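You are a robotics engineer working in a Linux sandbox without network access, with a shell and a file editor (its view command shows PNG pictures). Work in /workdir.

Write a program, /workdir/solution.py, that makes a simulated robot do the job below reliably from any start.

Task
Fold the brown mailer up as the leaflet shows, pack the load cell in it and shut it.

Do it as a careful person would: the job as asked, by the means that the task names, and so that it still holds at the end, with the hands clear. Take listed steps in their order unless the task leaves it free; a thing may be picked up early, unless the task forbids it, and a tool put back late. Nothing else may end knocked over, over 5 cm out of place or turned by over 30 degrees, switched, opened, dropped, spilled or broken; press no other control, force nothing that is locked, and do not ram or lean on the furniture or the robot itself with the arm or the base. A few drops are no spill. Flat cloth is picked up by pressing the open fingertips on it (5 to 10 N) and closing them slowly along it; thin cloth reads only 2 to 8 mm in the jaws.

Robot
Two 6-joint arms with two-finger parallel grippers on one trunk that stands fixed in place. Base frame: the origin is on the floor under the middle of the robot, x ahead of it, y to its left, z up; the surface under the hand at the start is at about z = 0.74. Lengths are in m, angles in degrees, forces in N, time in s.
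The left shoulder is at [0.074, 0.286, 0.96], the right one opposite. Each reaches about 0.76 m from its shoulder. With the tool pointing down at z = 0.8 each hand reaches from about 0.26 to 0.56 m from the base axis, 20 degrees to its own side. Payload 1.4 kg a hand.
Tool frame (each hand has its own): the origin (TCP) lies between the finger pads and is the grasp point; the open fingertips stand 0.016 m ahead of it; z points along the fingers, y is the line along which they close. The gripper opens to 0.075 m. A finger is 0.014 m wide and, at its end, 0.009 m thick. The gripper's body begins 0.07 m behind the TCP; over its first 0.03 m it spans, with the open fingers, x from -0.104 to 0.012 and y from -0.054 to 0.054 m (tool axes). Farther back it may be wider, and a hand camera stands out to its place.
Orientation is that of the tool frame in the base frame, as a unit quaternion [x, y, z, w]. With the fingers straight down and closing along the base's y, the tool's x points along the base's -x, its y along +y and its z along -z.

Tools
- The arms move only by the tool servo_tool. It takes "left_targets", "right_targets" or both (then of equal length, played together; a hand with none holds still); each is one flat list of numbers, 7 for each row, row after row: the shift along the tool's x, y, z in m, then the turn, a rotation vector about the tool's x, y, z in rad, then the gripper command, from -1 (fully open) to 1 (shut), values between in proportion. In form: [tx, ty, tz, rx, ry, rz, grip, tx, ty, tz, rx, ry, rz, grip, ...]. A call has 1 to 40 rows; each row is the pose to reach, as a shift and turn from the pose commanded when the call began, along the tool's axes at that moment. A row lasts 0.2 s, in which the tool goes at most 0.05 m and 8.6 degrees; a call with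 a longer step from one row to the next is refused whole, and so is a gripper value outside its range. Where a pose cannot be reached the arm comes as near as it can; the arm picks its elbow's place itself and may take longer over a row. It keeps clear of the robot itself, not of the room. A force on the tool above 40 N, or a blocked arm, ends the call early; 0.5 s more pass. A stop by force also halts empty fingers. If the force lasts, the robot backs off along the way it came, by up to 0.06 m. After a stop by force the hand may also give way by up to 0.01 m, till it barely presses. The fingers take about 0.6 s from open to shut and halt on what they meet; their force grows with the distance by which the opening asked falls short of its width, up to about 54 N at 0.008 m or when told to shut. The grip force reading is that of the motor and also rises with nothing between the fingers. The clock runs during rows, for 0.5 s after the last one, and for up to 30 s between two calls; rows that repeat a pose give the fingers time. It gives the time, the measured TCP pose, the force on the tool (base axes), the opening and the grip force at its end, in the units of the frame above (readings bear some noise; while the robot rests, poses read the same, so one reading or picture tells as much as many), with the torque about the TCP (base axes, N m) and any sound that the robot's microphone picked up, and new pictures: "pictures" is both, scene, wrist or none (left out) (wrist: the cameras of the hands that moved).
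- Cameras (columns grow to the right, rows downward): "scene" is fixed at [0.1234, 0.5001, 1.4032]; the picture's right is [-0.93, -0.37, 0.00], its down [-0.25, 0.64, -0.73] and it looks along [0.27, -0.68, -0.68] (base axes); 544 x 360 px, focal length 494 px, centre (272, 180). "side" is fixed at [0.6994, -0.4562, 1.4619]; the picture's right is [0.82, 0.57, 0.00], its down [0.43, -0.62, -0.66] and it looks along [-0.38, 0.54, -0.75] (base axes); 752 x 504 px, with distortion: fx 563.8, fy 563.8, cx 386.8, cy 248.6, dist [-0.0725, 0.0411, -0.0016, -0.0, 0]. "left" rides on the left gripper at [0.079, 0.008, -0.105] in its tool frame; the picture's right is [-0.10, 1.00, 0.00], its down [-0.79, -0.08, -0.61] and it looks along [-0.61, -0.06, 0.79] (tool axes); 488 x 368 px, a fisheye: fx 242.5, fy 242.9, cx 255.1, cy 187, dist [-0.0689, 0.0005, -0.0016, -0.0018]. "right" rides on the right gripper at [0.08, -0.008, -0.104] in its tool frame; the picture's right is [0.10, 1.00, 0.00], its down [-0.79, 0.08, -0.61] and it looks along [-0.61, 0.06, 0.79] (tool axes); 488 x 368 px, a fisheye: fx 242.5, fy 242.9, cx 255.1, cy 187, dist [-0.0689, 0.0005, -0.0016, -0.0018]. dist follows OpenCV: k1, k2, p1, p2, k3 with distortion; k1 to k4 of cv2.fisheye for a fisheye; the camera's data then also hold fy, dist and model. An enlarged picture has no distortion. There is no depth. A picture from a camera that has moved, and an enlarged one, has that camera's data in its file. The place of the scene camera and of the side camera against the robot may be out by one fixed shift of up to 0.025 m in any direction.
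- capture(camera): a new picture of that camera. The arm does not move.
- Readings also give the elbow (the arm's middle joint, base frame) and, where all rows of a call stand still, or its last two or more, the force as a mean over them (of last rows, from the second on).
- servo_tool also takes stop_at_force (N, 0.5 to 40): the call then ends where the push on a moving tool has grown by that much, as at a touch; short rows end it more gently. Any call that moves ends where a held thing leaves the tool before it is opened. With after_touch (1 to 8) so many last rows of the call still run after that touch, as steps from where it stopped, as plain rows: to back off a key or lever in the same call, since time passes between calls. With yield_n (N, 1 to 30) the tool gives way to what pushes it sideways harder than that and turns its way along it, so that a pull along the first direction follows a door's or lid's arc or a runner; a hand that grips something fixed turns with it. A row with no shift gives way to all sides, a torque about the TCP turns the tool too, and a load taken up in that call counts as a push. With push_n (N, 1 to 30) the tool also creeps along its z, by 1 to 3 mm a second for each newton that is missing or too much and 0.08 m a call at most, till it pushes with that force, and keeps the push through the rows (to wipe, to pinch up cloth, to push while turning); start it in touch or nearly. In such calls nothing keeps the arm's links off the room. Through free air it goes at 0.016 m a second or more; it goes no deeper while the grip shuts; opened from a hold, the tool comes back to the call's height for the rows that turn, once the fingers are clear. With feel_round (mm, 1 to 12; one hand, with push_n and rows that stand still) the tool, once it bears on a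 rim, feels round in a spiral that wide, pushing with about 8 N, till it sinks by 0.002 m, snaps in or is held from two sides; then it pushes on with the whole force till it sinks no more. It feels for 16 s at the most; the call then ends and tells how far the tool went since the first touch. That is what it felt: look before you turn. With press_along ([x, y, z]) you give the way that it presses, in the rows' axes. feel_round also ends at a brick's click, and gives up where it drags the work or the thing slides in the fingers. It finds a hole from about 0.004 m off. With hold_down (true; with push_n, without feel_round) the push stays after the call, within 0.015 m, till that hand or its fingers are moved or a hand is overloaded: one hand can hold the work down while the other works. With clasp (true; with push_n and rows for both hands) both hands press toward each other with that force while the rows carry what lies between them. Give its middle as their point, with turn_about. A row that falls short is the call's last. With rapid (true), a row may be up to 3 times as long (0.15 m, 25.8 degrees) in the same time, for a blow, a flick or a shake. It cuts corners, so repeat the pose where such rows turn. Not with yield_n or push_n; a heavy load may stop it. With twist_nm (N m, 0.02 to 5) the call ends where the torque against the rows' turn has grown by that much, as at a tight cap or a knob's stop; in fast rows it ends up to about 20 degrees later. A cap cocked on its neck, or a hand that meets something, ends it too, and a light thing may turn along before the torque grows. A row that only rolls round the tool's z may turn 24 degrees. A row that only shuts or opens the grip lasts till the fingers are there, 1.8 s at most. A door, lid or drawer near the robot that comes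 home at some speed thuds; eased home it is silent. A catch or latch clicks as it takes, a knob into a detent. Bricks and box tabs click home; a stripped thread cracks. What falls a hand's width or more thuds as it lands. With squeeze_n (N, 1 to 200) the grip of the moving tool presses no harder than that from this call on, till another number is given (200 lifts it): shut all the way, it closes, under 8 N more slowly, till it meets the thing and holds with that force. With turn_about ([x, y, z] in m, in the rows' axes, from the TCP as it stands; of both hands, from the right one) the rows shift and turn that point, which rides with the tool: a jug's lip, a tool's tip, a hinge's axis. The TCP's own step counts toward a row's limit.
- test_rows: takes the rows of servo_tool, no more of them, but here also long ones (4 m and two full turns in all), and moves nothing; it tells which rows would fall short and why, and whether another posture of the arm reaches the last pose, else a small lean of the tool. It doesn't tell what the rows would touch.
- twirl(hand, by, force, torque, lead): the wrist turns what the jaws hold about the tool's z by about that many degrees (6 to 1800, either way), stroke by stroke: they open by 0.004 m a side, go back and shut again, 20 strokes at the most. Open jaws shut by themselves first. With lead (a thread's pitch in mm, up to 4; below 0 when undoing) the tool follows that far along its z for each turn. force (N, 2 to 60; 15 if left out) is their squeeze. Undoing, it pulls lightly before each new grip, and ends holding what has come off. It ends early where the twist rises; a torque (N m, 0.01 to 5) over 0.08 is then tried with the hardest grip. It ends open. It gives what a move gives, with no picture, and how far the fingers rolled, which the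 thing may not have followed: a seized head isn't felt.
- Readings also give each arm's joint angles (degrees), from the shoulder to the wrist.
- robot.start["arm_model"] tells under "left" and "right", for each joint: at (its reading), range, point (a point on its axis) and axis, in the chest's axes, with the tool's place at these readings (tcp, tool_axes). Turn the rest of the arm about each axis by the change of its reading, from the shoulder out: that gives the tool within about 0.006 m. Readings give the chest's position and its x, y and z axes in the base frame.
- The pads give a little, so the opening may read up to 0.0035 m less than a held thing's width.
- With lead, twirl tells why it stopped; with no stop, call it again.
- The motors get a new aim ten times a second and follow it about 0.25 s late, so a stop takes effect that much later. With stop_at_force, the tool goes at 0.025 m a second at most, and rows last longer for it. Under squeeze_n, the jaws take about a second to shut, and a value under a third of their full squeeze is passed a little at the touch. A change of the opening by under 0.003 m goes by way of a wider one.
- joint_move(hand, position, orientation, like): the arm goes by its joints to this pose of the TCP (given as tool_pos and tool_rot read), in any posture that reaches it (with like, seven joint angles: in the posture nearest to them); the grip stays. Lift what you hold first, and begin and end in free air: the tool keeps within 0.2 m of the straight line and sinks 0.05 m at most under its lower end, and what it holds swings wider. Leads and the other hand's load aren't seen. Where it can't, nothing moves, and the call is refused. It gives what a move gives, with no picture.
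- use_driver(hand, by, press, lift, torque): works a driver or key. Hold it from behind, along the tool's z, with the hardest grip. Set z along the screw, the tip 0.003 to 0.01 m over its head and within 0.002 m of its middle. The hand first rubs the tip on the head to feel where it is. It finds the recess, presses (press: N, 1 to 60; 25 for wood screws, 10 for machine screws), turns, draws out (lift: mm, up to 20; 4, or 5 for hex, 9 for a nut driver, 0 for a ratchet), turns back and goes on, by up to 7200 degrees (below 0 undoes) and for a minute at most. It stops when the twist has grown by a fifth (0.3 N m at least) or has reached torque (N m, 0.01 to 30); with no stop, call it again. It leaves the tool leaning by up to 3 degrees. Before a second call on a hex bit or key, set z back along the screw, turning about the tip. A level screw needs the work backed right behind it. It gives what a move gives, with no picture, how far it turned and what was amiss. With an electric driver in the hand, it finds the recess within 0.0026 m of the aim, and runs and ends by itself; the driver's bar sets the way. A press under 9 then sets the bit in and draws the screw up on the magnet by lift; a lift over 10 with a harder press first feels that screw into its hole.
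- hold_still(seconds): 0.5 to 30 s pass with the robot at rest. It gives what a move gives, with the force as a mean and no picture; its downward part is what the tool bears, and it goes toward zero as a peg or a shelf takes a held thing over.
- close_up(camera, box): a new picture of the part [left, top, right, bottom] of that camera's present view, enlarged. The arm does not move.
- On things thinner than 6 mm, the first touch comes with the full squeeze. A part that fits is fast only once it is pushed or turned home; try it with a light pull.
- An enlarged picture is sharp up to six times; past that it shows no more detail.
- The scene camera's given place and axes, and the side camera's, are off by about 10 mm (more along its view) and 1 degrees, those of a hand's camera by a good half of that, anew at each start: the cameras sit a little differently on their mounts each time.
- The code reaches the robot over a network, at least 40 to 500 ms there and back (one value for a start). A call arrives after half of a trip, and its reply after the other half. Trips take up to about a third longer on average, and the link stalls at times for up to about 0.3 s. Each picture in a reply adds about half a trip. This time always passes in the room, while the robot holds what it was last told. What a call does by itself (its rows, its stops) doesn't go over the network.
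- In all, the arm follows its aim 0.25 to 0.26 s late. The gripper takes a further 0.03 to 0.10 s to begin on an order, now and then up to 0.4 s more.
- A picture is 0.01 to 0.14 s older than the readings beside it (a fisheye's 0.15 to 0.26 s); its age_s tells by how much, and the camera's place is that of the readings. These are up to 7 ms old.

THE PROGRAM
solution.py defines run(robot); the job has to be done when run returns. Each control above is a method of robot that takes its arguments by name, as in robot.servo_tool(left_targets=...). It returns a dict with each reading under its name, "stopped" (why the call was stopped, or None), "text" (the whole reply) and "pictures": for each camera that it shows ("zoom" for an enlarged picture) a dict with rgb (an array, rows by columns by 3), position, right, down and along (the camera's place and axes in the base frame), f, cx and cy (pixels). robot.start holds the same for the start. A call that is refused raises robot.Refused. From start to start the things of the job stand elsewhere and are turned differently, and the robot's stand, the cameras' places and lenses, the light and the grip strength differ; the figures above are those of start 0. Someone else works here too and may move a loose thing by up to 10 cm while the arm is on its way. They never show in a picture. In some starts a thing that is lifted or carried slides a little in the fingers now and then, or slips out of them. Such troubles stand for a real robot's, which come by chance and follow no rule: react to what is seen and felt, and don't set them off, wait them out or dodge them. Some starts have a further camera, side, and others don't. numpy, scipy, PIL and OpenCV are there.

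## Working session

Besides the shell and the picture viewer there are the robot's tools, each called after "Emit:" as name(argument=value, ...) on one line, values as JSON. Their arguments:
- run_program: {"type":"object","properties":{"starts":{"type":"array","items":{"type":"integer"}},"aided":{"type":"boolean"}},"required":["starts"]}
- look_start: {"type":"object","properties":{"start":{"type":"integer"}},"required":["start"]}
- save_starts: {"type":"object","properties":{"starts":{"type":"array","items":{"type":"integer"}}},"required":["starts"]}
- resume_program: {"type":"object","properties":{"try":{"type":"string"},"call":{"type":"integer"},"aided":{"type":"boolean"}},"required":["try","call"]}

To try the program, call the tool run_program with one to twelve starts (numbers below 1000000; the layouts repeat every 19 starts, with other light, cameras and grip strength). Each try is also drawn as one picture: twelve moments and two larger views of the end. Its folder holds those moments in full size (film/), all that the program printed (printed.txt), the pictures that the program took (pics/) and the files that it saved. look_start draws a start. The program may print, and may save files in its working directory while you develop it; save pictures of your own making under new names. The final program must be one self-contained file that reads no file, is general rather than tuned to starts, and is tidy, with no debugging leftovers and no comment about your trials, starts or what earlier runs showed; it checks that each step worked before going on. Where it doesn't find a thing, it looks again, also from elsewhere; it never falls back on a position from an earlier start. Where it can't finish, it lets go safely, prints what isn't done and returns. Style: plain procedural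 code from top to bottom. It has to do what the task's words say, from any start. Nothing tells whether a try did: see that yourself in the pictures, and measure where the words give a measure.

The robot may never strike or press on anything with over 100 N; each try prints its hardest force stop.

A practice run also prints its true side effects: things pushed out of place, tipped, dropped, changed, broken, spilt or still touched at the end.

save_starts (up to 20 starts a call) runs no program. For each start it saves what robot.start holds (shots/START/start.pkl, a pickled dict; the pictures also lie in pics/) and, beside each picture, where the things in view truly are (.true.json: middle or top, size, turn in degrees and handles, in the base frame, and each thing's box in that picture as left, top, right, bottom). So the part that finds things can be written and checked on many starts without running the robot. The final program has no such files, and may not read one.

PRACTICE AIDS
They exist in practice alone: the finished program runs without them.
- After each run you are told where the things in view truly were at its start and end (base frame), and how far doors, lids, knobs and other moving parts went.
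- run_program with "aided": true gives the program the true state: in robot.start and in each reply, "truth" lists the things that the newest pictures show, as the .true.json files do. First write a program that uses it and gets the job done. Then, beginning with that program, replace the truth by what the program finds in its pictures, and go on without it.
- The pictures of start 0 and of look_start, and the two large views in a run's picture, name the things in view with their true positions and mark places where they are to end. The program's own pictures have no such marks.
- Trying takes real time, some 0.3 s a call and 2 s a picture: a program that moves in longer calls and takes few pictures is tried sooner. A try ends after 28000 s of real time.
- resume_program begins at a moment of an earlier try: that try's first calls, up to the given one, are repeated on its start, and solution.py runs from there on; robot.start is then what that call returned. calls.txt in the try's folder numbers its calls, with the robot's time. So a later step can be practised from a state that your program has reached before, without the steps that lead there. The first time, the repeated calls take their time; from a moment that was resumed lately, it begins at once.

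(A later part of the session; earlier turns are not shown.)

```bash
    return make_view(hand, travel(hand, k, 3, pictures='wrist', squeeze_n=200)['pictures'][hand])


def expect(spread, **angles):
    """Note the angles that creases should now have, and how far off they may be."""
    S['angles'].update(angles)
    S['unsure'].update(dict.fromkeys(angles, spread))


def look(hand, slack=10):
    """Measure the mailer's pose and its doubtful creases with this hand's camera."""
    s = SIDE[hand]
    spreads = {**{name: 6 for name in ('front', 'back', 'lid') if S['angles'][name]}, **S['unsure']}
    target = apply(S['mailer'], [0, 10, 35 if S['angles']['back'] > 30 else 0])
    options = [(s * camera, s * towards, by, distance) for distance in (280, 330, 390)
               for camera, towards in ((40, 10), (10, 10), (40, 40), (-30, -10), (-70, 0), (80, 0))
               for by in (12, 25, 0, 40)]
    seen = []
    for k in sight_keys(hand, target, options):
        if len(seen) == 3:
            break
        if any(norm(key_pose(k)[:3, 3] - place) < 45 for place in seen):
            continue
        seen.append(key_pose(k)[:3, 3])
        view = snapshot(hand, k)
        for reach in (slack, 40):
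            frame, angles = rough_fit(view, S['mailer'], S['angles'], spreads, reach)
            frame, angles, share = fine_fit(view, frame, angles, list(spreads))
            if share > 0.6:
                S.update(mailer=on_table(*planar(frame)), angles=angles, unsure={})
                return view
    raise Trouble('the mailer cannot be made out')


def survey():
    """Raise the hands, and find the blank and the free part of the table."""
    for hand in HANDS:
        k = key((0, 0, 0), np.eye(3), (0, 0, 0), 75, frame=reading(hand))
        move(hand, backed(k, max(TABLE + 250 - k['frame'][2, 3], 0)))
        park(hand)
        set_aim(hand, S['aim'][hand])
    for inwards, by in ((0, 0), (110, 10), (60, 25)):
        views = [snapshot(hand, vary(park_key(hand), (3 * by, SIDE[hand] * inwards, 0), turn=lean(180, 180, by)))
                 for hand in HANDS]
        frame, share = max((find_blank([view]) for view in views), key=lambda found: found[1])
        area = find_work_area(views)
        if share > 0.55 and area:
            S.update(mailer=frame, area=area)
            return
    raise Trouble('the blank is not in sight')


def spread_out(hand, keys, count):
    """So many of these keys, as unlike in the arm's joints as can be, in an order that keeps moves short."""
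    joints = np.array([inverse(hand, key_pose(k))[0] for k in keys]) * [2, 2, 2, 1, 1, 0.6]
    chosen = [0]
    while len(chosen) < min(count, len(keys)):
        chosen.append(norm(joints[:, None] - joints[chosen], axis=2).min(1).argmax())
    return [keys[i] for i in sorted(chosen, key=lambda i: joints[i, 5])]


def find_fingertip(grey, guess):
    left, top = np.round(guess).astype(int) - [30, 32]
    window = cv2.resize(grey[top:top + 80, left:left + 60], None, fx=4, fy=4, interpolation=cv2.INTER_CUBIC)
    threshold = (np.percentile(window[-40:], 15) + np.percentile(window[:100], 40)) / 2
    _, labels, stats, _ = cv2.connectedComponentsWithStats(np.uint8(window < threshold))
    rows, columns = np.nonzero(labels == 1 + stats[1:, cv2.CC_STAT_AREA].argmax())
    return np.array([columns[rows < rows.min() + 6].mean() + 0.5, rows.min() + 0.5]) / 4 - 0.5 + [left, top]


def solve_calibration(sightings):
    """Joint offsets and camera mounts with which all views agree on one blank that lies on the table."""
    open_tips = np.array([[5, -38.5, 16], [5, 38.5, 16]])
    lenses, tips = {view['hand']: view['lens'] for view, _ in sightings}, {}
    for hand in HANDS:
        grey = np.median([view['grey'] for view, _ in sightings if view['hand'] == hand], 0)
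        guesses = project(lenses[hand], apply(inv(S['stated mounts'][hand]), open_tips))
        tips[hand] = np.array([find_fingertip(grey, guess) for guess in guesses])
    spread = np.array([30, 30, 6] + ([2] * 6 + [6, 6, 9] + [0.6] * 3) * 2)

    def unpack(v):
        parts = dict(zip(HANDS, v[3:].reshape(2, 12)))
        return (S['mailer'] @ pose([v[0], v[1], 0], rz(v[2])), {hand: parts[hand][:6] for hand in HANDS},
                {hand: S['stated mounts'][hand] @ twist(parts[hand][6:]) for hand in HANDS})

    def residuals(v):
        frame, offsets, mounts = unpack(v)
        errors = []
        for view, seen in sightings:
            tool = forward(view['hand'], view['joints'] + offsets[view['hand']])
            error, end = tool @ mounts[view['hand']] @ seen @ inv(frame), apply(tool, END)
            errors += [*(apply(error, end) - end), *spin_of(error[:3, :3]) * 4]
        for hand in HANDS:
            errors += list(3 * (project(lenses[hand], apply(inv(mounts[hand]), open_tips)) - tips[hand]).ravel())
        return np.r_[errors, 0.7 * v / spread]

    result = least_squares(residuals, np.zeros(27), loss='soft_l1', f_scale=1.5, x_scale=spread)
    return *unpack(result.x), abs(result.fun[:6 * len(sightings)]).max()


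def calibrate():
    """Use the flat blank as a target, to learn how far joints and cameras are from what they read."""
    options = [(towards + camera, towards, by, distance) for distance, camera, towards, by in
               product((260, 320), (0, -50, 50), (0, -45, 45), (10, -5, 25, 40))]
    sightings = []
    for hand, count in (('left', 6), ('right', 6), ('left', 1)):
        park(OTHER[hand])
        keys = list(sight_keys(hand, apply(S['mailer'], [0, 35, 0]), options))
        for k in spread_out(hand, keys, count) if keys else []:
            view = snapshot(hand, k)
            frame, _, share = fine_fit(view, find_blank([view])[0], {}, [], level=False)
            if share > 0.75:
                sightings.append((view, inv(camera_pose(view)) @ frame))
                S['mailer'] = on_table(*planar(frame))
    views = [view for view, _ in sightings]
    if any(sum(view['hand'] == hand for view in views) < 4 for hand in HANDS):
        raise Trouble('too few good views of the blank')
    frame, offsets, mounts, worst = solve_calibration(sightings)
    if worst > 8:
        raise Trouble('the views of the blank do not agree')
    S.update(mailer=frame, offsets=offsets, mounts=mounts)
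    S['area'] = find_work_area(views) or S['area']
    S['cell'] = find_disc(views, cell_ground(), CELL_HEIGHT)[0]


def cell_ground():
    area, xs, ys = S['area'], GRID[:, 0, 0], GRID[0, :, 1]
    return GRID[(xs > area['near']) & (xs < area['far'])][:, (ys > area['tape'] - 100) & (ys < area['left'])]


def look_for_cell(hand, floor=0):
    """Find the cell's top from close by; if it is not where it was, search the table and look again."""
    height = floor + CELL_HEIGHT
    options = [(camera, 0, by, distance) for distance in (230, 290, 350) for by in (0, 12, 25, 40)
               for camera in (0, 45, -45, 90, -90)]
    near = np.mgrid[-70:71, -70:71].transpose(1, 2, 0)
    middle = np.array([(S['area']['near'] + S['area']['far']) / 2, S['area']['tape'] + 60])
    for overview in (False, False, True, False):
        place = middle if overview else S['cell']
        k = next(sight_keys(hand, np.r_[place, TABLE + height], options[40:] if overview else options), None)
        if k is None:
            continue
        view = snapshot(hand, k)
        spot, score = find_disc([view], place + near, height)
        if score > 0.6 and norm(spot - place) < 25:
            S['cell'] = spot
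            return
        S['cell'] = find_disc([view], cell_ground(), height)[0]
    raise Trouble('the load cell is not in sight')


E
cat > p4.py <<'E'
# ---------------------------------------------------------------- making room

def outline_on_table(frame):
    places, _, owners = COARSE_RIM
    points = place_points(placed_panels(frame, S['angles']), places, owners)
    return points[points[:, 2] < TABLE + 70, :2]


def kept_clear(frame):
    """The nearest pose at which the mailer lies on the table, clear of the leaflet, the tape and the cell."""
    area, frame = S['area'], frame.copy()
    for _ in range(40):
        outline = outline_on_table(frame)
        push = np.array([min(area['far'] - 20 - outline[:, 0].max(), 0),
                         max(area['tape'] - 20 - outline[:, 1].min(), 0)])
        push += [max(area['near'] + 70 - frame[0, 3], 0), min(area['left'] - 70 - frame[1, 3], 0)]
        push += unit(frame[:2, 3] - S['cell']) * max(55 - norm(outline - S['cell'], axis=1).min(), 0)
        if norm(push) < 1:
            break
        frame[:2, 3] += unit(push) * min(norm(push), 10)
    return frame


def bench(yaw):
    """Where the mailer is folded: within reach of both hands, with room for the right one beside it."""
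    area = S['area']
    return kept_clear(on_table(np.clip(area['near'] + 130, 420, 440), area['tape'] + 270, yaw))


def cell_key(place, turn, gap, frame=FLOOR_PLAN):
    return key(place, turn, (0, 0, 2), gap, frame=frame)


def carry_cell(hand, goal, floor, headings):
    """Pick the cell up and stand it at the goal, with the hand leaning to one of these headings there."""
    start, end = np.r_[S['cell'], 23], np.r_[goal, floor + 23]
    home, rise = towards_shoulder(hand, start), 25 * Z if floor == 0 else 95 * Z

    def option(place, choices, by):
        turns = [lean(heading, heading, by) for heading in choices]
        rooms = [min(room_for(hand, [cell_key(place + up, turn, 75) for up in (0 * Z, 100 * Z)]), 15)
                 for turn in turns]
        return max(rooms), turns[np.argmax(rooms)]

    plans = [(option(start, home + np.array([0, 25, -25, 50, -50, 80, -80]), by), option(end, headings, by))
             for by in (35, 25, 45, 15, 52, 5)]
    (_, pick), (_, drop) = max(plans, key=lambda plan: min(plan[0][0], plan[1][0]))
    k = cell_key(start, pick, 75)
    travel(hand, vary(k, 100 * Z))
    move(hand, vary(k, 45 * Z), hold=1)
    move(hand, k, step=10, hold=1)
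    move(hand, vary(k, gap=0), hold=2, squeeze_n=30)
    if not 46 < opening(hand) < 66:
        raise Trouble('the load cell was missed')
    k, down = vary(k, gap=0), cell_key(end, drop, 0)
    crossing = [vary(k, u * (end - start) + rise, turn=spin(u * spin_of(drop @ pick.T)) @ pick)
                for u in np.linspace(0, 1, 6)]
    move(hand, *crossing, step=20, hold=2)
    if opening(hand) < 46:
        raise Trouble('the load cell slipped out')
    move(hand, down, step=10, hold=2)
    down = vary(down, gap=min(opening(hand) + 12, 75))
    move(hand, down, hold=1, squeeze_n=200)
    move(hand, backed(down, 30, 25), backed(down, 40, 70), step=15)
    S['cell'] = np.array(goal)


def set_cell_aside():
    """Stand the cell in the far corner by the tape, unless it is out of the way already."""
    look_for_cell('right')
    area, (x, y) = S['area'], S['cell']
    corner = np.array([min(area['far'] - 55, 600), area['tape']])
    if x < corner[0] - 25 or y > corner[1] + 25:
        outline = outline_on_table(S['mailer'])
        spots = [corner + shift for shift in ((0, 0), (0, -20), (-20, -20), (0, -40), (-30, -40))]
        spot = max(spots, key=lambda spot: min(norm(outline - spot, axis=1).min(), 45))
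        carry_cell('right', spot, 0, towards_shoulder('right', spot) + np.array([0, 25, -25]))
        look_for_cell('right')
    park('right')


# ---------------------------------------------------------------- the front wall

def heel_key(x, y, camera, by, gap, push, span=None):
    """The rear finger on the card at (x, y), and the hand rolled back about it."""
    turn = lean(camera, 90, by)
    point = (0, np.sign(turn[1, 1]) * ((span or gap) / 2 + 7.5), END[2])
    return key((x, y, CARD), turn, point, gap, push)


def lever_plan(frame):
    """The hand, its place along the front wall and its camera's side with most room to lever the wall up."""
    def room(hand, x, camera):
        keys = [heel_key(x, y, camera, by, 62, (0, 0, 0)) for y, by in ((-30, -3), (-44, 40), (-10, 40))]
        return room_for(hand, [vary(k, frame=frame) for k in keys + [vary(keys[0], 70 * Z)]])

    return max((min(room(*plan), 25), plan) for plan in product(HANDS, (22, -22), (0, 180)))


def slide_within_reach():
    """Drag the flat blank with the closed fingertips towards a place where its front wall can be worked."""
    shifts = sorted(product(range(-180, 181, 30), repeat=2), key=norm)
    frames = (kept_clear(pose([*shift, 0]) @ S['mailer']) for shift in shifts)
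    goal = next((frame for frame in frames if lever_plan(frame)[0] > 20), None)
    if goal is None:
        raise Trouble('there is no place to work the front wall')
    way = S['mailer'][:3, :3].T @ (goal[:3, 3] - S['mailer'][:3, 3])
    way *= min(1.4, 130 / max(norm(way), 1))

    def stroke(hand, camera, by):
        home = towards_shoulder(hand, S['mailer'][:3, 3]) - planar(S['mailer'])[2]
        turn = lean(home + camera, home, by)
        k = key((0, 35, CARD), turn, tip(turn, -Z))
        return [vary(k, 70 * Z), k, vary(k, way)]

    hand, camera, by = max(product(HANDS, (0, 60, -60, 100, -100), (10, -10, 25)),
                           key=lambda plan: min(room_for(plan[0], stroke(*plan)), 25))
    above, start, end = stroke(hand, camera, by)
    park(OTHER[hand])
    travel(hand, above)
    move(hand, vary(start, 8 * Z))
    move(hand, start, vary(start, push=-5 * Z), step=8, hold=1)
    push = 2 * unit(way) - 5 * Z
    move(hand, vary(start, push=push), vary(end, push=push), step=15, hold=1)
    here = vary(end, place=fingertips(hand, end['point']) * [1, 1, 0] + CARD * Z)
    move(hand, here, vary(here, 70 * Z), step=20)
    S['mailer'] = S['mailer'] @ pose(0.7 * way)
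    look(hand, 25)


def wedge_edge(hand, x, camera, gaps):
    """Squeeze the flat front wall's edge against a finger on its crease, and roll back to lift it."""
    turn = lean(camera, 90, -3.2)
    inwards = np.sign(turn[1, 1])
    k = key((x, -48, 1.9), turn, (0, 19 * inwards, END[2]), 62)
    travel(hand, vary(k, 60 * Z))
    move(hand, vary(k, 8 * Z), hold=1)
    move(hand, k, vary(k, push=-22 * Z), step=8, hold=1)
    move(hand, vary(k, push=-22 * Z, gap=gaps[0]), hold=1, squeeze_n=20)
    edge = fingertips(hand, (0, -inwards * opening(hand) / 2, END[2]))[1]
    keys = [heel_key(x, edge + max(gap, 42) + 7.5, camera, by, gap, (0, 1, by / 9 - 22), max(gap, 42))
            for by, gap in zip((0, 4, 9, 15, 22, 28, 34, 40), gaps[1:] + gaps[-1:] * 4)]
    move(hand, *keys, hold=1)
    k = vary(keys[-1], push=-4 * Z, gap=opening(hand) + 12)
    move(hand, k, eased(k, (0, -4, 10)), squeeze_n=200)
    move(hand, eased(k, (0, -4, 40), turn=lean(camera, 90, 20)), eased(k, 70 * Z, turn=lean(camera, 90, 0)))
    expect(12, front=15)


def lever_wall(hand, x, camera):
    """With one finger on the base and the other behind the raised edge, roll back and close."""
    def edge(angle):
        return on_panel('front', 0, -92.4, {'front': angle})[0]

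    now = S['angles']['front']
    heel, height = edge(now)[1] + 75.5, edge(now)[2] - CARD
    keys = [heel_key(x, heel, camera, 0, 74, -16 * Z)]
    for angle in np.arange(now, 113, 6):
        _, y, z = edge(angle) - [0, heel, CARD]
        by = azimuth([-y, z]) - np.degrees(np.arcsin(height / np.hypot(y, z)))
        if by > 42:
            break
        keys.append(heel_key(x, heel, camera, by, np.sqrt(y * y + z * z - height ** 2) - 9.5, -16 * Z))
        bent, rolled = angle, by
    travel(hand, eased(keys[0], 75 * Z))
    move(hand, eased(keys[0], 45 * Z), hold=1)
    move(hand, eased(keys[0], 7 * Z), step=12)
    move(hand, eased(keys[0]), keys[0], step=8)
    move(hand, *keys[1:], hold=2, squeeze_n=20)
    k = heel_key(x, heel, camera, rolled, 74, -4 * Z)
    move(hand, vary(keys[-1], push=-6 * Z), k, eased(k, 4 * Z), squeeze_n=200)
    move(hand, eased(k, (0, -4, 35), turn=lean(camera, 90, rolled / 2)), eased(k, 80 * Z, turn=lean(camera, 90, 0)))
    expect(14, front=0.5 * bent)


def raise_front_wall():
    """Lever the front wall up until it stays steep enough to be pinched from above."""
    wedges = [(50, 47, 44, 41, 39), (46, 46, 42, 39, 39), (44, 44, 44, 40, 40)]
    looker = None
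    for _ in range(16):
        if looker and S['angles']['front'] > 50:
            return
        room, (hand, x, camera) = lever_plan(S['mailer'])
        if room < 8 and looker:
            slide_within_reach()
            looker = 'either'
        elif looker != hand:
            park(OTHER[hand])
            look(hand)
            looker = hand
        elif S['angles']['front'] < 8:
            wedge_edge(hand, x, camera, wedges[0])
            wedges.append(wedges.pop(0))
            look(hand)
        else:
            lever_wall(hand, x, camera)
            look(hand)
    raise Trouble('the front wall does not come up')


# ---------------------------------------------------------------- holding the mailer by its front wall

def wall_key(grasp, angle, gap=0, force=0, facing=None):
    """Fingers astride the front wall at (x, y) of the blank, tilted along it; facing turns the hand alone."""
    x, y, tilt, side = grasp
    frame = panel_frames({'front': angle if facing is None else facing})['front']
    along, across = frame[:3, :3] @ rz(90 + tilt)[:, 0], side * frame[:3, 2]
    return key(on_panel('front', x, y, {'front': angle}, -CARD / 2)[0],
               np.stack([np.cross(across, along), across, along], 1), END, gap, -force * Z)


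def grip_wall(hand, grasp, facing):
    now = S['angles']['front']
    k = wall_key(grasp, now, 30 + 0.5 * max(facing - now - 15, 0), facing=facing)
    travel(hand, backed(k, 50, 50))
    move(hand, backed(k, 30, 10), hold=1)
    move(hand, k, step=8, hold=1)
    pinch_shut(hand, k, 'front wall')


def carry_plan(goal):
    """The hand and grasp that take the mailer farthest towards the goal, and the keys of that way."""
    start, now = planar(S['mailer']), S['angles']['front']
    change = planar(goal) - start
    short = wrap(change[2])
    grasps = [(x, -66, 0, side) for x in (22, -22) for side in (1, -1)]
    grasps += [(s * x, y, s * tilt, -s) for x, y, tilt in ((28, -72, 25), (31, -80, 45)) for s in (1, -1)]
    best = (-np.inf, None)
    for turn in [short] + [short - 360 * np.sign(short)] * int(abs(short) > 140):
        frames = [kept_clear(on_table(*start + u * np.r_[change[:2], turn])) for u in np.linspace(0, 1, 13)]
        for hand, grasp in product(HANDS, grasps):
            facings = [a for a in now + np.array([10, 20, 30, 40]) if room_for(
                hand, [backed(wall_key(grasp, now, 40, facing=a), *off) for off in ((0, 0), (50, 50))]) > 8]
            keys = []
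            for frame in frames if facings else []:
                options = (vary(wall_key(grasp, a, force=1), frame=frame) for a in (88, 78, 98, 68, 108))
                k = next((k for k in options if room_for(hand, [k, backed(k, 60)]) > 8), None)
                if k is None:
                    break
                keys.append(k)
            if keys:
                left = (13 - len(keys)) / 12
                score = -(abs(turn) + norm(change[:2])) * left - 0.1 * (abs(grasp[2]) + facings[0] + abs(turn))
                if score > best[0]:
                    best = (score, (hand, grasp, facings[0], keys))
    if best[1] is None:
        raise Trouble('no hand reaches the front wall')
    return best[1]


def carry_to(yaw):
    """Slide the mailer to the bench by its front wall, taking a new grip where a wrist runs out of turn."""
    looker = None
    for _ in range(8):
        goal = bench(yaw)
        error = planar(goal) - planar(S['mailer'])
        if norm(error[:2]) < 22 and abs(wrap(error[2])) < 7:
            return
        hand, grasp, facing, keys = carry_plan(goal)
        if hand != looker:
            park(OTHER[hand])
            look(hand)
            looker = hand
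            continue
        rest = S['angles']['front']
        grip_wall(hand, grasp, facing)
        move(hand, wall_key(grasp, facing, force=2), *keys, step=20, turn=6, hold=1)
        S['mailer'] = keys[-1]['frame']
        options = (wall_key(grasp, a) for a in rest + np.array([5, 15, 25]))
        k = next((k for k in options if room_for(hand, [k, backed(k, 60)]) > 8), eased(keys[-1]))
        move(hand, k, turn=5)
        k = vary(k, -5 * Y, gap=44)
        move(hand, k, step=2, squeeze_n=200)
        move(hand, backed(k, 60))
        expect(8, front=rest)
        look(hand, 14)
    raise Trouble('the mailer does not come to the bench')


def side_grasp(hand, y=-80):
    return 31 * SIDE[hand], y, 48 * SIDE[hand], -SIDE[hand]


def let_go(hand):
    if hand in S['holds']:
        k = eased(S['holds'].pop(hand))
        move(hand, k, hold=1)
        k = vary(k, gap=22)
        move(hand, k, squeeze_n=200)
        move(hand, backed(k, 25), backed(k, 50, 40), backed(k, 70, 90))
        if not S['holds'] and S['angles']['outerL'] < 70:
            expect(12, front=62)


def hold_front(hand, y=-80):
    """Have this hand, leaning to its own side, hold the front wall upright; the other one lets go of it."""
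    if hand not in S['holds']:
        look(hand)
        grasp = side_grasp(hand, y)
        grip_wall(hand, grasp, min(max(S['angles']['front'] + 6, 65), 90))
        let_go(OTHER[hand])
        S['holds'][hand] = wall_key(grasp, 90, force=3)
        move(hand, S['holds'][hand], step=8, turn=4, hold=2)
        expect(4, front=90)


# ---------------------------------------------------------------- the back wall

def raise_back_wall():
    """Tip the blank to get a finger under the lid's end, swing the lid over, and crease the wall beyond upright."""
    carry_to(0)
    park('left')
    look('right')
    under, grasp, rest = lean(180, 90, 50), (22, -66, 0, 1), S['angles']['front']
    turn = lean(180, -90, 40)
    press = key((0, -22, CARD), turn, tip(turn, -Z), 0, -20 * Z)
    start = S['angles']['back']
    if start < 15:
        travel('left', key((0, 262, 90), under))
        move('left', key((0, 262, 10), under))
        grip_wall('right', grasp, rest + 8)
        move('right', wall_key(grasp, rest, force=1), wall_key(grasp, max(rest - 22, 35), force=1), turn=4, hold=2)
        move('left', key((0, 192, 14), under), step=20)
        k = wall_key(grasp, rest - 3)
        move('right', k, turn=4, hold=1)
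        move('right', vary(k, gap=30), squeeze_n=200)
        move('right', backed(vary(k, gap=30), 45, 20))

    def behind(radius, angle):
        return key((0, 44 + radius * cos(angle), radius * sin(angle)), lean(180, 90, 62), (0, -7.5, END[2]))

    if start >= 15:
        travel('left', behind(230, start - 5))
        move('left', behind(190, start - 12), behind(149, start - 12))
    travel('right', eased(press, (0, -10, 90)))
    move('right', eased(press, 25 * Z), hold=1)
    move('right', eased(press), press, step=8, hold=1)
    swing = [behind(150.5 - angle / 8, angle) for angle in (12, 25, 40, 55, 70, 85, 100, 112) if angle > start - 12]
    down = [behind(*spot) for spot in ((139, 100), (140, 85), (138, 70), (120, 66), (90, 63), (60, 58), (42, 54))]
    over = [touch('back', 0, 86, {'back': angle}, lean(180, 90, by), force=force) for angle, by, force in
            ((70, 60, 2), (85, 55, 3), (100, 50, 3.5), (110, 45, 4), (120, 40, 4), (128, 35, 4))]
    move('left', *swing, step=15, hold=1)
    move('left', *down, *over, step=15, hold=1)
    wait(10)
    move('left', *[eased(k) for k in over[::-1]], backed(over[0], 110), backed(over[0], 130, 90))
    park('left')
    move('right', eased(press), backed(press, 20, 40), backed(press, 50, 80))
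    expect(10, front=rest - 3, lid=2)
    expect(28, back=66)
    look('right')
    if S['angles']['back'] < 52:
        raise Trouble('the back wall does not stay up')


# ---------------------------------------------------------------- ears and side walls

def side_lean(hand, camera, towards, by):
    """As lean, with the azimuths meant for the right hand and mirrored for the left."""
    return lean(camera, towards, by) if SIDE[hand] > 0 else lean(180 - camera, 180 - towards, by)


def fold_ear(hand, wall):
    s, name = SIDE[hand], wall + 'ear' + TAG[hand]

    def at(angle, off=0, force=0):
        if wall == 'front':
            y, turn = -63, side_lean(hand, -20, -10, 46)
        else:
            y, turn = 68, side_lean(hand, np.interp(angle, [0, 50], [-75, -90]),
                                    np.interp(angle, [10, 60], [0, -60]), 45)
        return touch(name, s * 99, y, {**S['angles'], name: angle}, turn, off, force)

    start = at(0, 12 if wall == 'front' else 18)
    keys = [at(angle, force=1.5) for angle in np.linspace(10, 155, 9)]
    travel(hand, vary(start, (s * 50, 0, 80)))
    move(hand, vary(start, (s * 30, 0, 8)), start)
    move(hand, *keys, step=12, hold=6)
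    move(hand, *[eased(k) for k in keys[:2:-2]], eased(keys[3], (s * 40, 0, 40)), eased(keys[3], (s * 50, 0, 80)))
    expect(34, **{name: 82})


def fold_ears(hand):
    hold_front(OTHER[hand])
    look(hand)
    for _ in range(3):
        walls = [wall for wall in ('back', 'front') if S['angles'][wall + 'ear' + TAG[hand]] < 60]
        if not walls:
            return
        for wall in walls:
            fold_ear(hand, wall)
        look(hand, 5)
    raise Trouble(f'the {hand} ears do not stay in')


def side_turn(hand, outwards, forwards):
    """Fingers closing across the side wall, the hand leant outwards and to the front."""
    return rx(forwards) @ ry(SIDE[hand] * outwards) @ lean(-90, 0, 0)


def side_names(hand):
    return [name + TAG[hand] for name in ('outer', 'top', 'inner')]


def roll_keys(hand):
    """The inner finger takes the side flap up and over; the outer one comes to lie behind the outer wall."""
    s, keys = SIDE[hand], []
    for *bends, outwards, gap, force in (
            (15, 3, 2, 55, 0, 1), (35, 5, 3, 55, 0, 1), (55, 6, 4, 50, 0, 1), (75, 8, 5, 45, 0, 1),
            (90, 12, 8, 40, 10, 2), (90, 35, 10, 40, 30, 3), (90, 60, 10, 40, 45, 3),
            (90, 85, 10, 40, None, 3), (90, 100, 12, 38, None, 4)):
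        angles, turn = dict(zip(side_names(hand), bends)), side_turn(hand, outwards, 30 * min(1, bends[0] / 75))
        place, way = on_panel('inner' + TAG[hand], s * 162, -6, angles)
        if gap is None:
            gap = (74.6 - s * place[0]) / cos(outwards) - abs(tip(turn, way, 0, -s * X)[1])
        keys.append(key(place, turn, tip(turn, way, gap, -s * X), gap, force * way))
    return keys


def lift_side(hand):
    """Bring the side flap upright; to get under a flat one, the holding hand tips the mailer."""
    s, other, keys = SIDE[hand], OTHER[hand], roll_keys(hand)
    held, turn = S['holds'][other], keys[0]['turn']
    outer, top, inner = (S['angles'][name] for name in side_names(hand))
    if outer < 20:
        k = key((s * 205, -8, 4), turn, tip(turn, -Z))
        travel(hand, vary(k, (s * 10, 0, 90)))
        move(hand, k)
        pivot, tilt = -s * 73.2 * X, ry(-s * 8)
        move(other, vary(held, frame=held['frame'] @ pose(pivot - tilt @ pivot, tilt)), hold=1)
        move(hand, vary(k, -s * 39 * X))
        move_both({other: held, hand: keys[0]}, step=10)
    else:
        k = touch('inner' + TAG[hand], s * 162, -6, S['angles'], keys[1]['turn'], 14)
        travel(hand, vary(k, (s * 40, 0, 90)))
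        move(hand, vary(k, (s * 40, 0, 10)), k)
    move(hand, *keys[1 + (outer > 30) + (outer > 55):4], step=15, hold=1)
    return keys


def raise_right_side():
    hold_front('left')
    look('right')
    keys = lift_side('right')
    move('right', keys[4], hold=2)
    move('right', eased(keys[3]), eased(keys[2]), backed(keys[2], 40), backed(keys[2], 40, 70))
    expect(18, outerR=42)
    look('right', 5)
    if S['angles']['outerR'] < 22:
        raise Trouble('the right side wall does not come up')


def side_key(hand, outwards, gap, x, force=0, y=1, z=14, forwards=38):
    """Fingers astride the side wall, the outer one at x."""
    s, turn = SIDE[hand], side_turn(hand, outwards, forwards)
    return key((s * x, y, z), turn, (0, s * np.sign(turn[0, 1]) * gap / 2, END[2]), gap, -force * Z)


def tuck_side(hand):
    """Roll the inner wall over the ears and down, and squeeze it against the outer wall."""
    keys = lift_side(hand)
    move(hand, *keys[4:], step=8, hold=1)
    move(hand, side_key(hand, 28, 46, 76, 2, -3, 13, 32), side_key(hand, 15, 42, 76, 2, -1, 13, 35),
         side_key(hand, 5, 38, 76, 1), step=8, turn=4, hold=2)
    move(hand, side_key(hand, 0, 13, 76), step=4, hold=1)
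    move(hand, side_key(hand, 0, 0, 69.7), hold=1, squeeze_n=10)
    expect(3, **dict(zip(side_names(hand), (90, 85, 95))))
    if not 6 < opening(hand) < 16:
        raise Trouble(f'the {hand} inner wall did not come down')


def pull_back_wall(hand):
    """Draw the lid forward, so that the back ear slides home in the side wall that the other hand squeezes."""
    s, turn = SIDE[hand], side_lean(hand, 0, -15, 60)
    back, lid = S['angles']['back'], S['angles']['lid']

    def at(wall, bend=0, off=0, force=0):
        place, way = on_panel('flap', s * 42, 200, {'back': wall, 'lid': lid + bend}, off)
        return key(place, turn, (0, np.sign(turn[1, 1]) * 37, END[2]), 74, force * way)

    k = at(back, off=10)
    travel(hand, vary(k, (s * 90, 0, 20)))
    move(hand, k)
    move(hand, *[at(wall, force=1) for wall in (65, 75, 83) if wall > back], at(90, 4, force=1),
         at(90, 12, force=1), step=8, hold=3)
    k = at(80, off=10)
    move(hand, k, step=10)
    move(hand, vary(k, (s * 90, 0, 20)))
    expect(8, back=83, lid=lid)


def seat_tab(hand, frame):
    """Rock the squeezed wall inwards till its tab clicks into the base, then take the fingers off it."""
    s = SIDE[hand]
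    place = apply(inv(frame) @ tool_pose(hand), END) * [0, 1, 1] + s * 69.7 * X

    def rocked(by, force):
        return key(place, side_turn(hand, -by, 38), END, 0, -force * Z, frame)

    clicked = 'heard' in move(hand, rocked(0, 5), step=10, hold=1, squeeze_n=12)
    for by in (7, 10, 13, 16):
        clicked = clicked or 'heard' in move(hand, rocked(by, 5), turn=2, hold=2)
    move(hand, rocked(0, 3), turn=3, hold=1)
    let_go(OTHER[hand])
    k = vary(side_key(hand, 0, 26, 82.7), frame=frame)
    move(hand, rocked(0, 0), hold=1)
    move(hand, k, squeeze_n=200)
    move(hand, vary(k, (0, -10, 50)), step=15)
    move(hand, vary(k, (s * 40, -30, 110)))
    expect(6, front=88)
    expect(5 if clicked else 20, **dict(zip(side_names(hand), (90, 82, 97))))
    look(hand)
    if not side_is_locked(hand):
        raise Trouble(f'the {hand} inner wall did not lock')


def side_is_locked(hand):
    outer, top, inner = (S['angles'][name] for name in side_names(hand))
    return outer > 75 and outer + top + inner > 235


def close_left_side():
    hold_front('right')
    look('left')
    frame = S['mailer']
    tuck_side('left')
    let_go('right')
    expect(12, front=82)
    look('right', 5)
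    pull_back_wall('right')
    hold_front('right')
    seat_tab('left', frame)


def close_right_side():
    hold_front('left', -83)
    look('right')
    tuck_side('right')
    seat_tab('right', S['mailer'])


# ---------------------------------------------------------------- packing

def pack_cell():
    """Stand the cell in the middle of the tray."""
    park('left')
    look_for_cell('right')
    view = look('right')
    goal = apply(S['mailer'], [0, 4, 0])[:2]
    carry_cell('right', goal, CARD, planar(S['mailer'])[2] + np.array([-90, -75, -60, -45, -30]))
    view = look('right')
    spot, score = find_disc([view], goal + np.mgrid[-70:71, -70:71].transpose(1, 2, 0), CELL_HEIGHT + CARD)
    if score < 0.4 or abs(apply(inv(S['mailer']), [*spot, TABLE])[:2] - [0, 4]).max() > 15:
        raise Trouble('the load cell is not in the tray')


# ---------------------------------------------------------------- the lid

def crease(name, angles, along):
    """A point on a lid panel's crease, the way the unbent panel points from it, and the way it folds."""
    frame = panel_frames({**angles, name: 0})[name]
    _, point, axis, _ = PANELS[name]
    return apply(frame, point + along * abs(axis)), frame[:3, :3] @ np.cross(Z, axis), frame[:3, 2]


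def wing_turn(hand, angles):
    """Fingers pointing in at a wing and closing across the lid, the hand raised a little along the lid."""
    _, out, fold = crease('wing' + TAG[hand], angles, 0)
    up, tilt = np.cross(out, fold), 38 if hand == 'left' else 20
    up *= np.sign(up[2])
    along, down = -out * cos(tilt) - up * sin(tilt), out * sin(tilt) - up * cos(tilt)
    return np.stack([down, np.cross(along, down), along], 1)


def curl_key(name, angles, along, turn, radius, angle, gap, force=0, off=0):
    """The leading finger behind a wing or the flap that is bent this far."""
    point, out, fold = crease(name, angles, along)
    way = cos(angle) * fold - sin(angle) * out
    place = point + radius * (cos(angle) * out + sin(angle) * fold) - (CARD / 2 + off) * way
    return key(place, turn, tip(turn, way, gap, fold), gap, force * way)


def clamp_key(hand, angles, gap, depth=30, off=0):
    """Fingers astride the lid and its doubled wing, the rear one that far behind the lid."""
    turn = wing_turn(hand, angles)
    point, out, fold = crease('wing' + TAG[hand], angles, 134)
    return key(point - depth * out - (CARD / 2 + off) * fold, turn,
               (0, -np.sign(turn[:, 1] @ fold) * gap / 2, END[2]), gap)


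def fold_wing(hand, squeeze):
    """Curl a wing right over and squeeze it flat on the lid; gives the key at which it is held so."""
    s, name, angles = SIDE[hand], 'wing' + TAG[hand], dict(S['angles'])
    turn = wing_turn(hand, angles)
    start = curl_key(name, angles, 136, turn, 30, 0, 0, off=12)
    travel(hand, vary(start, (s * 55, 0, 50)))
    move(hand, vary(start, (s * 30, 0, 5)), hold=1)
    move(hand, start, *[curl_key(name, angles, 136, turn, 30, *stage) for stage in (
        (10, 0, 1), (30, 10, 2.5), (50, 30, 3), (70, 44, 3), (90, 44, 3), (110, 42, 3), (130, 38, 3))],
        step=8, hold=1)
    move(hand, vary(clamp_key(hand, angles, 20), push=-2 * s * X), step=8, hold=1)
    k = clamp_key(hand, angles, 0, off=-CARD)
    move(hand, k, hold=2, squeeze_n=squeeze)
    expect(3, **{name: 170})
    if not 3 < opening(hand) < 9:
        expect(40, **{name: 50})
        raise Trouble(f'the {hand} wing did not fold')
    return k


def leave_wing(hand, k):
    fold = k['turn'][:, 1] * np.sign(-k['turn'][1, 1])
    k = eased(k, (26 - 4 - CARD) * fold, gap=52)
    move(hand, k, hold=1, squeeze_n=200)
    move(hand, vary(k, SIDE[hand] * 70 * X), step=12)
    move(hand, vary(k, (SIDE[hand] * 100, 0, 50)))
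    expect(30, **{'wing' + TAG[hand]: 97})


def flap_turn(forwards):
    return rx(forwards) @ lean(180, 180, 30)


def flap_key(angles, angle, gap=0):
    """The left hand's fingers astride the tuck flap, close to its crease."""
    turn = rx(angles['back'] + angles['lid'] + angle - 90) @ lean(180, 180, 38)
    return key(on_panel('flap', -5, 187.6, {**angles, 'flap': angle}, -CARD / 2)[0], turn, END, gap)


def vee_key(angles, forwards, radius, force):
    """The front finger on the bent flap and the rear one on the lid, so that the flap cannot spring back."""
    turn, bend = flap_turn(forwards), angles['flap']
    point, out, fold = crease('flap', angles, -5)
    way = cos(bend) * fold - sin(bend) * out
    side, rear, front = np.sign(turn[:, 1] @ fold), tip(turn, fold) * X, tip(turn, way) * X
    place = point + radius * (cos(bend) * out + sin(bend) * fold) - CARD / 2 * way + turn @ (rear - front)
    gap = (place - point + CARD / 2 * fold) @ fold / abs(turn[:, 1] @ fold)
    return key(place - side * gap * turn[:, 1], turn, rear + [0, -side * gap / 2, END[2]], gap, force * fold)


def fold_wings():
    """Fold both wings while the other hand steadies the lid; the right hand stays on its wing."""
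    park('right')
    look('left')
    point, out, _ = crease('wingL', S['angles'], 130)
    steady = key(point - 18 * out, wing_turn('left', S['angles']), END, 36)
    travel('left', vary(steady, (-100, 0, 60)))
    move('left', vary(steady, (-70, 0, 10)), hold=1)
    move('left', steady, step=10, hold=1)
    pinch_shut('left', steady, 'lid')
    move('left', vary(steady, gap=0, push=-5 * Z))
    look('right', 5)
    clamp = fold_wing('right', 50)
    move('left', vary(steady, gap=0), hold=1)
    move('left', steady, squeeze_n=200)
    move('left', vary(steady, (-85, 0, 10)), vary(steady, (-110, 0, 60)), step=15)
    move('right', vary(clamp, push=np.array([0, 1, -7])))
    look('left', 5)
    leave_wing('left', fold_wing('left', 15))
    look('left', 5)
    if S['angles']['wingL'] < 75:
        raise Trouble('the left wing does not stay in')
    return clamp


def fold_flap(clamp):
    """Break the flap's crease with the wrist, curl it over, and keep it so between the left hand's fingers."""
    angles = dict(S['angles'])
    now = max(angles['flap'], 0)
    if now < 25:
        k = flap_key(angles, now, 36)
        travel('left', vary(k, (-110, 0, 25)))
        move('left', vary(k, (-70, 0, 12)), hold=1)
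        move('left', k, step=10, hold=1)
        pinch_shut('left', k, 'tuck flap', 50)
        move('left', *[flap_key(angles, angle) for angle in (30, 45, 60, 75)], turn=4, hold=3)
        move('left', flap_key(angles, 55), flap_key(angles, 40), turn=5, hold=1)
        k = flap_key(angles, 40, 36)
        move('left', k, squeeze_n=200)
        move('left', backed(k, 50), backed(k, 50, 20), step=15)
        expect(18, flap=43)
        look('left', 5)
        angles, now = dict(S['angles']), S['angles']['flap']
        if now < 25:
            raise Trouble('the tuck flap did not bend')

    def curled(angle, gap, force, forwards, off=0):
        return curl_key('flap', angles, -5, flap_turn(forwards), 34, angle, gap, force, off)

    start = curled(now, 0, 0, 20, 12)
    travel('left', vary(start, 45 * Z))
    move('left', start, step=15, hold=1)
    for stage in ((now + 8, 10, 3, 20), (55, 30, 5.5, 15), (70, 44, 6, 10), (90, 44, 6, 8), (105, 42, 6, 5)):
        if stage[0] > now:
            k = curled(*stage)
            move_both({'left': k, 'right': vary(clamp, push=np.array([0, -0.6 * k['push'][1], -7]))},
                      step=10, hold=1)
    move_both({'left': vee_key({**angles, 'flap': 108}, 0, 26, 0), 'right': vary(clamp, push=-7 * Z)},
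              step=8, turn=4, hold=2, squeeze_n=30)
    expect(30, flap=60)


def shut_lid():
    """Fold the wings and the flap, swing the lid down so that they enter the tray, and press it home."""
    clamp = fold_wings()
    fold_flap(clamp)
    move('right', eased(clamp), hold=1)
    leave_wing('right', clamp)
    park('right')
    back = S['angles']['back']
    for rise, lid, flap, forwards, radius, force in (
            (0, 20, 112, 0, 26, 2), (0.2, 35, 113, 0, 26, 2.5), (0.6, 48, 112, 5, 26, 3), (1, 60, 107, 15, 22, 3.5),
            (1, 70, 103, 15, 20, 3.5)):
        angles = {'back': back + rise * (90 - back), 'lid': lid, 'flap': flap}
        move('left', vee_key(angles, forwards, radius, force), step=8, turn=4, hold=1)

    def pressed(lid, forwards, gap, force):
        return touch('lid', -5, 152, {'back': 90, 'lid': lid}, flap_turn(forwards), 0, force, gap, Y)

    move('left', pressed(72, 5, 50, 3.5), pressed(72, 0, 60, 3.5), step=8, turn=4, hold=1, squeeze_n=200)
    move('left', pressed(82, 0, 60, 4), pressed(90, 0, 60, 5), pressed(90, 0, 60, 10), step=6, hold=3)
    k = pressed(90, 0, 60, 0)
    move('left', k, vary(k, 15 * Z), vary(k, (-30, 0, 70)), step=10)
    expect(8, front=82, back=88, wingL=95, wingR=95, flap=88)
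    expect(25, lid=92)
    look('left')
    if S['angles']['back'] + S['angles']['lid'] < 172:
        raise Trouble('the lid does not stay shut')


def square_front():
    """With one finger holding the lid down, draw the front wall upright with the other."""
    turn = flap_turn(12)

    def astride(gap, push):
        return key((-28, 2, 48.5), turn, tip(turn, -Z) * X + [0, np.sign(turn[1, 1]) * gap / 2, END[2]], gap, push)

    look('left')
    k = astride(72, (0, 0, 0))
    travel('left', vary(k, 70 * Z))
    move('left', vary(k, 25 * Z), hold=1)
    move('left', k, astride(72, (0, 0, -8)), step=8, hold=1)
    for gap in (56, 50, 46, 42):
        move('left', astride(gap, (0, 2, -8)), hold=1, squeeze_n=14)
    wait(5)
    move('left', astride(66, (0, 0, -6)), hold=1, squeeze_n=200)
    k = astride(66, (0, 0, 0))
    move('left', k, vary(k, 15 * Z), vary(k, (-30, 0, 70)), step=10)
    expect(8, front=88, back=90, lid=92)
    look('left')
    if S['angles']['front'] < 83 or S['angles']['back'] + S['angles']['lid'] < 174:
        raise Trouble('the box is not square and shut')


# ---------------------------------------------------------------- the job

STEPS = (
    ('find the blank', survey),
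    ('calibrate the arms', calibrate),
    ('set the load cell aside', set_cell_aside),
    ('raise the front wall', raise_front_wall),
    ('raise the back wall', raise_back_wall),
    ('turn the mailer to face the robot', lambda: carry_to(-90)),
    ('fold the left ears in', lambda: fold_ears('left')),
    ('fold the right ears in', lambda: fold_ears('right')),
    ('raise the right side wall', raise_right_side),
    ('roll the left side wall over', close_left_side),
    ('roll the right side wall over', close_right_side),
    ('pack the load cell', pack_cell),
    ('shut the lid', shut_lid),
    ('square the front wall', square_front))


def begin(robot):
    pictures = robot.start['pictures']
    S.clear()
    S.update(robot=robot, reply=robot.start, mailer=None, angles=dict.fromkeys(PANELS, 0), unsure={}, holds={})
    S['aim'] = {hand: reading(hand) for hand in HANDS}
    S['gap'] = {hand: opening(hand) for hand in HANDS}
    S['offsets'] = {hand: np.zeros(6) for hand in HANDS}
    S['gains'] = {hand: white_balance(pictures[hand]) for hand in HANDS}
    S['mounts'] = S['stated mounts'] = {hand: inv(reading(hand)) @ stated_camera(pictures[hand]) for hand in HANDS}


def attempt(name, step):
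    for _ in range(3):
        try:
            step()
            return True
        except Trouble as trouble:
            print(f'Trying to {name}: {trouble}.')
            stand_back()
    return False


def run(robot):
    begin(robot)
    for index, (name, step) in enumerate(STEPS):
        if not attempt(name, step):
            print('Not done: ' + '; '.join(name for name, _ in STEPS[index:]) + '.')
            return
    stand_back()
    print('The mailer is folded, packed and shut.')
E
cat p1.py p2.py p3.py p4.py | wc -l
```

```text
1715
```

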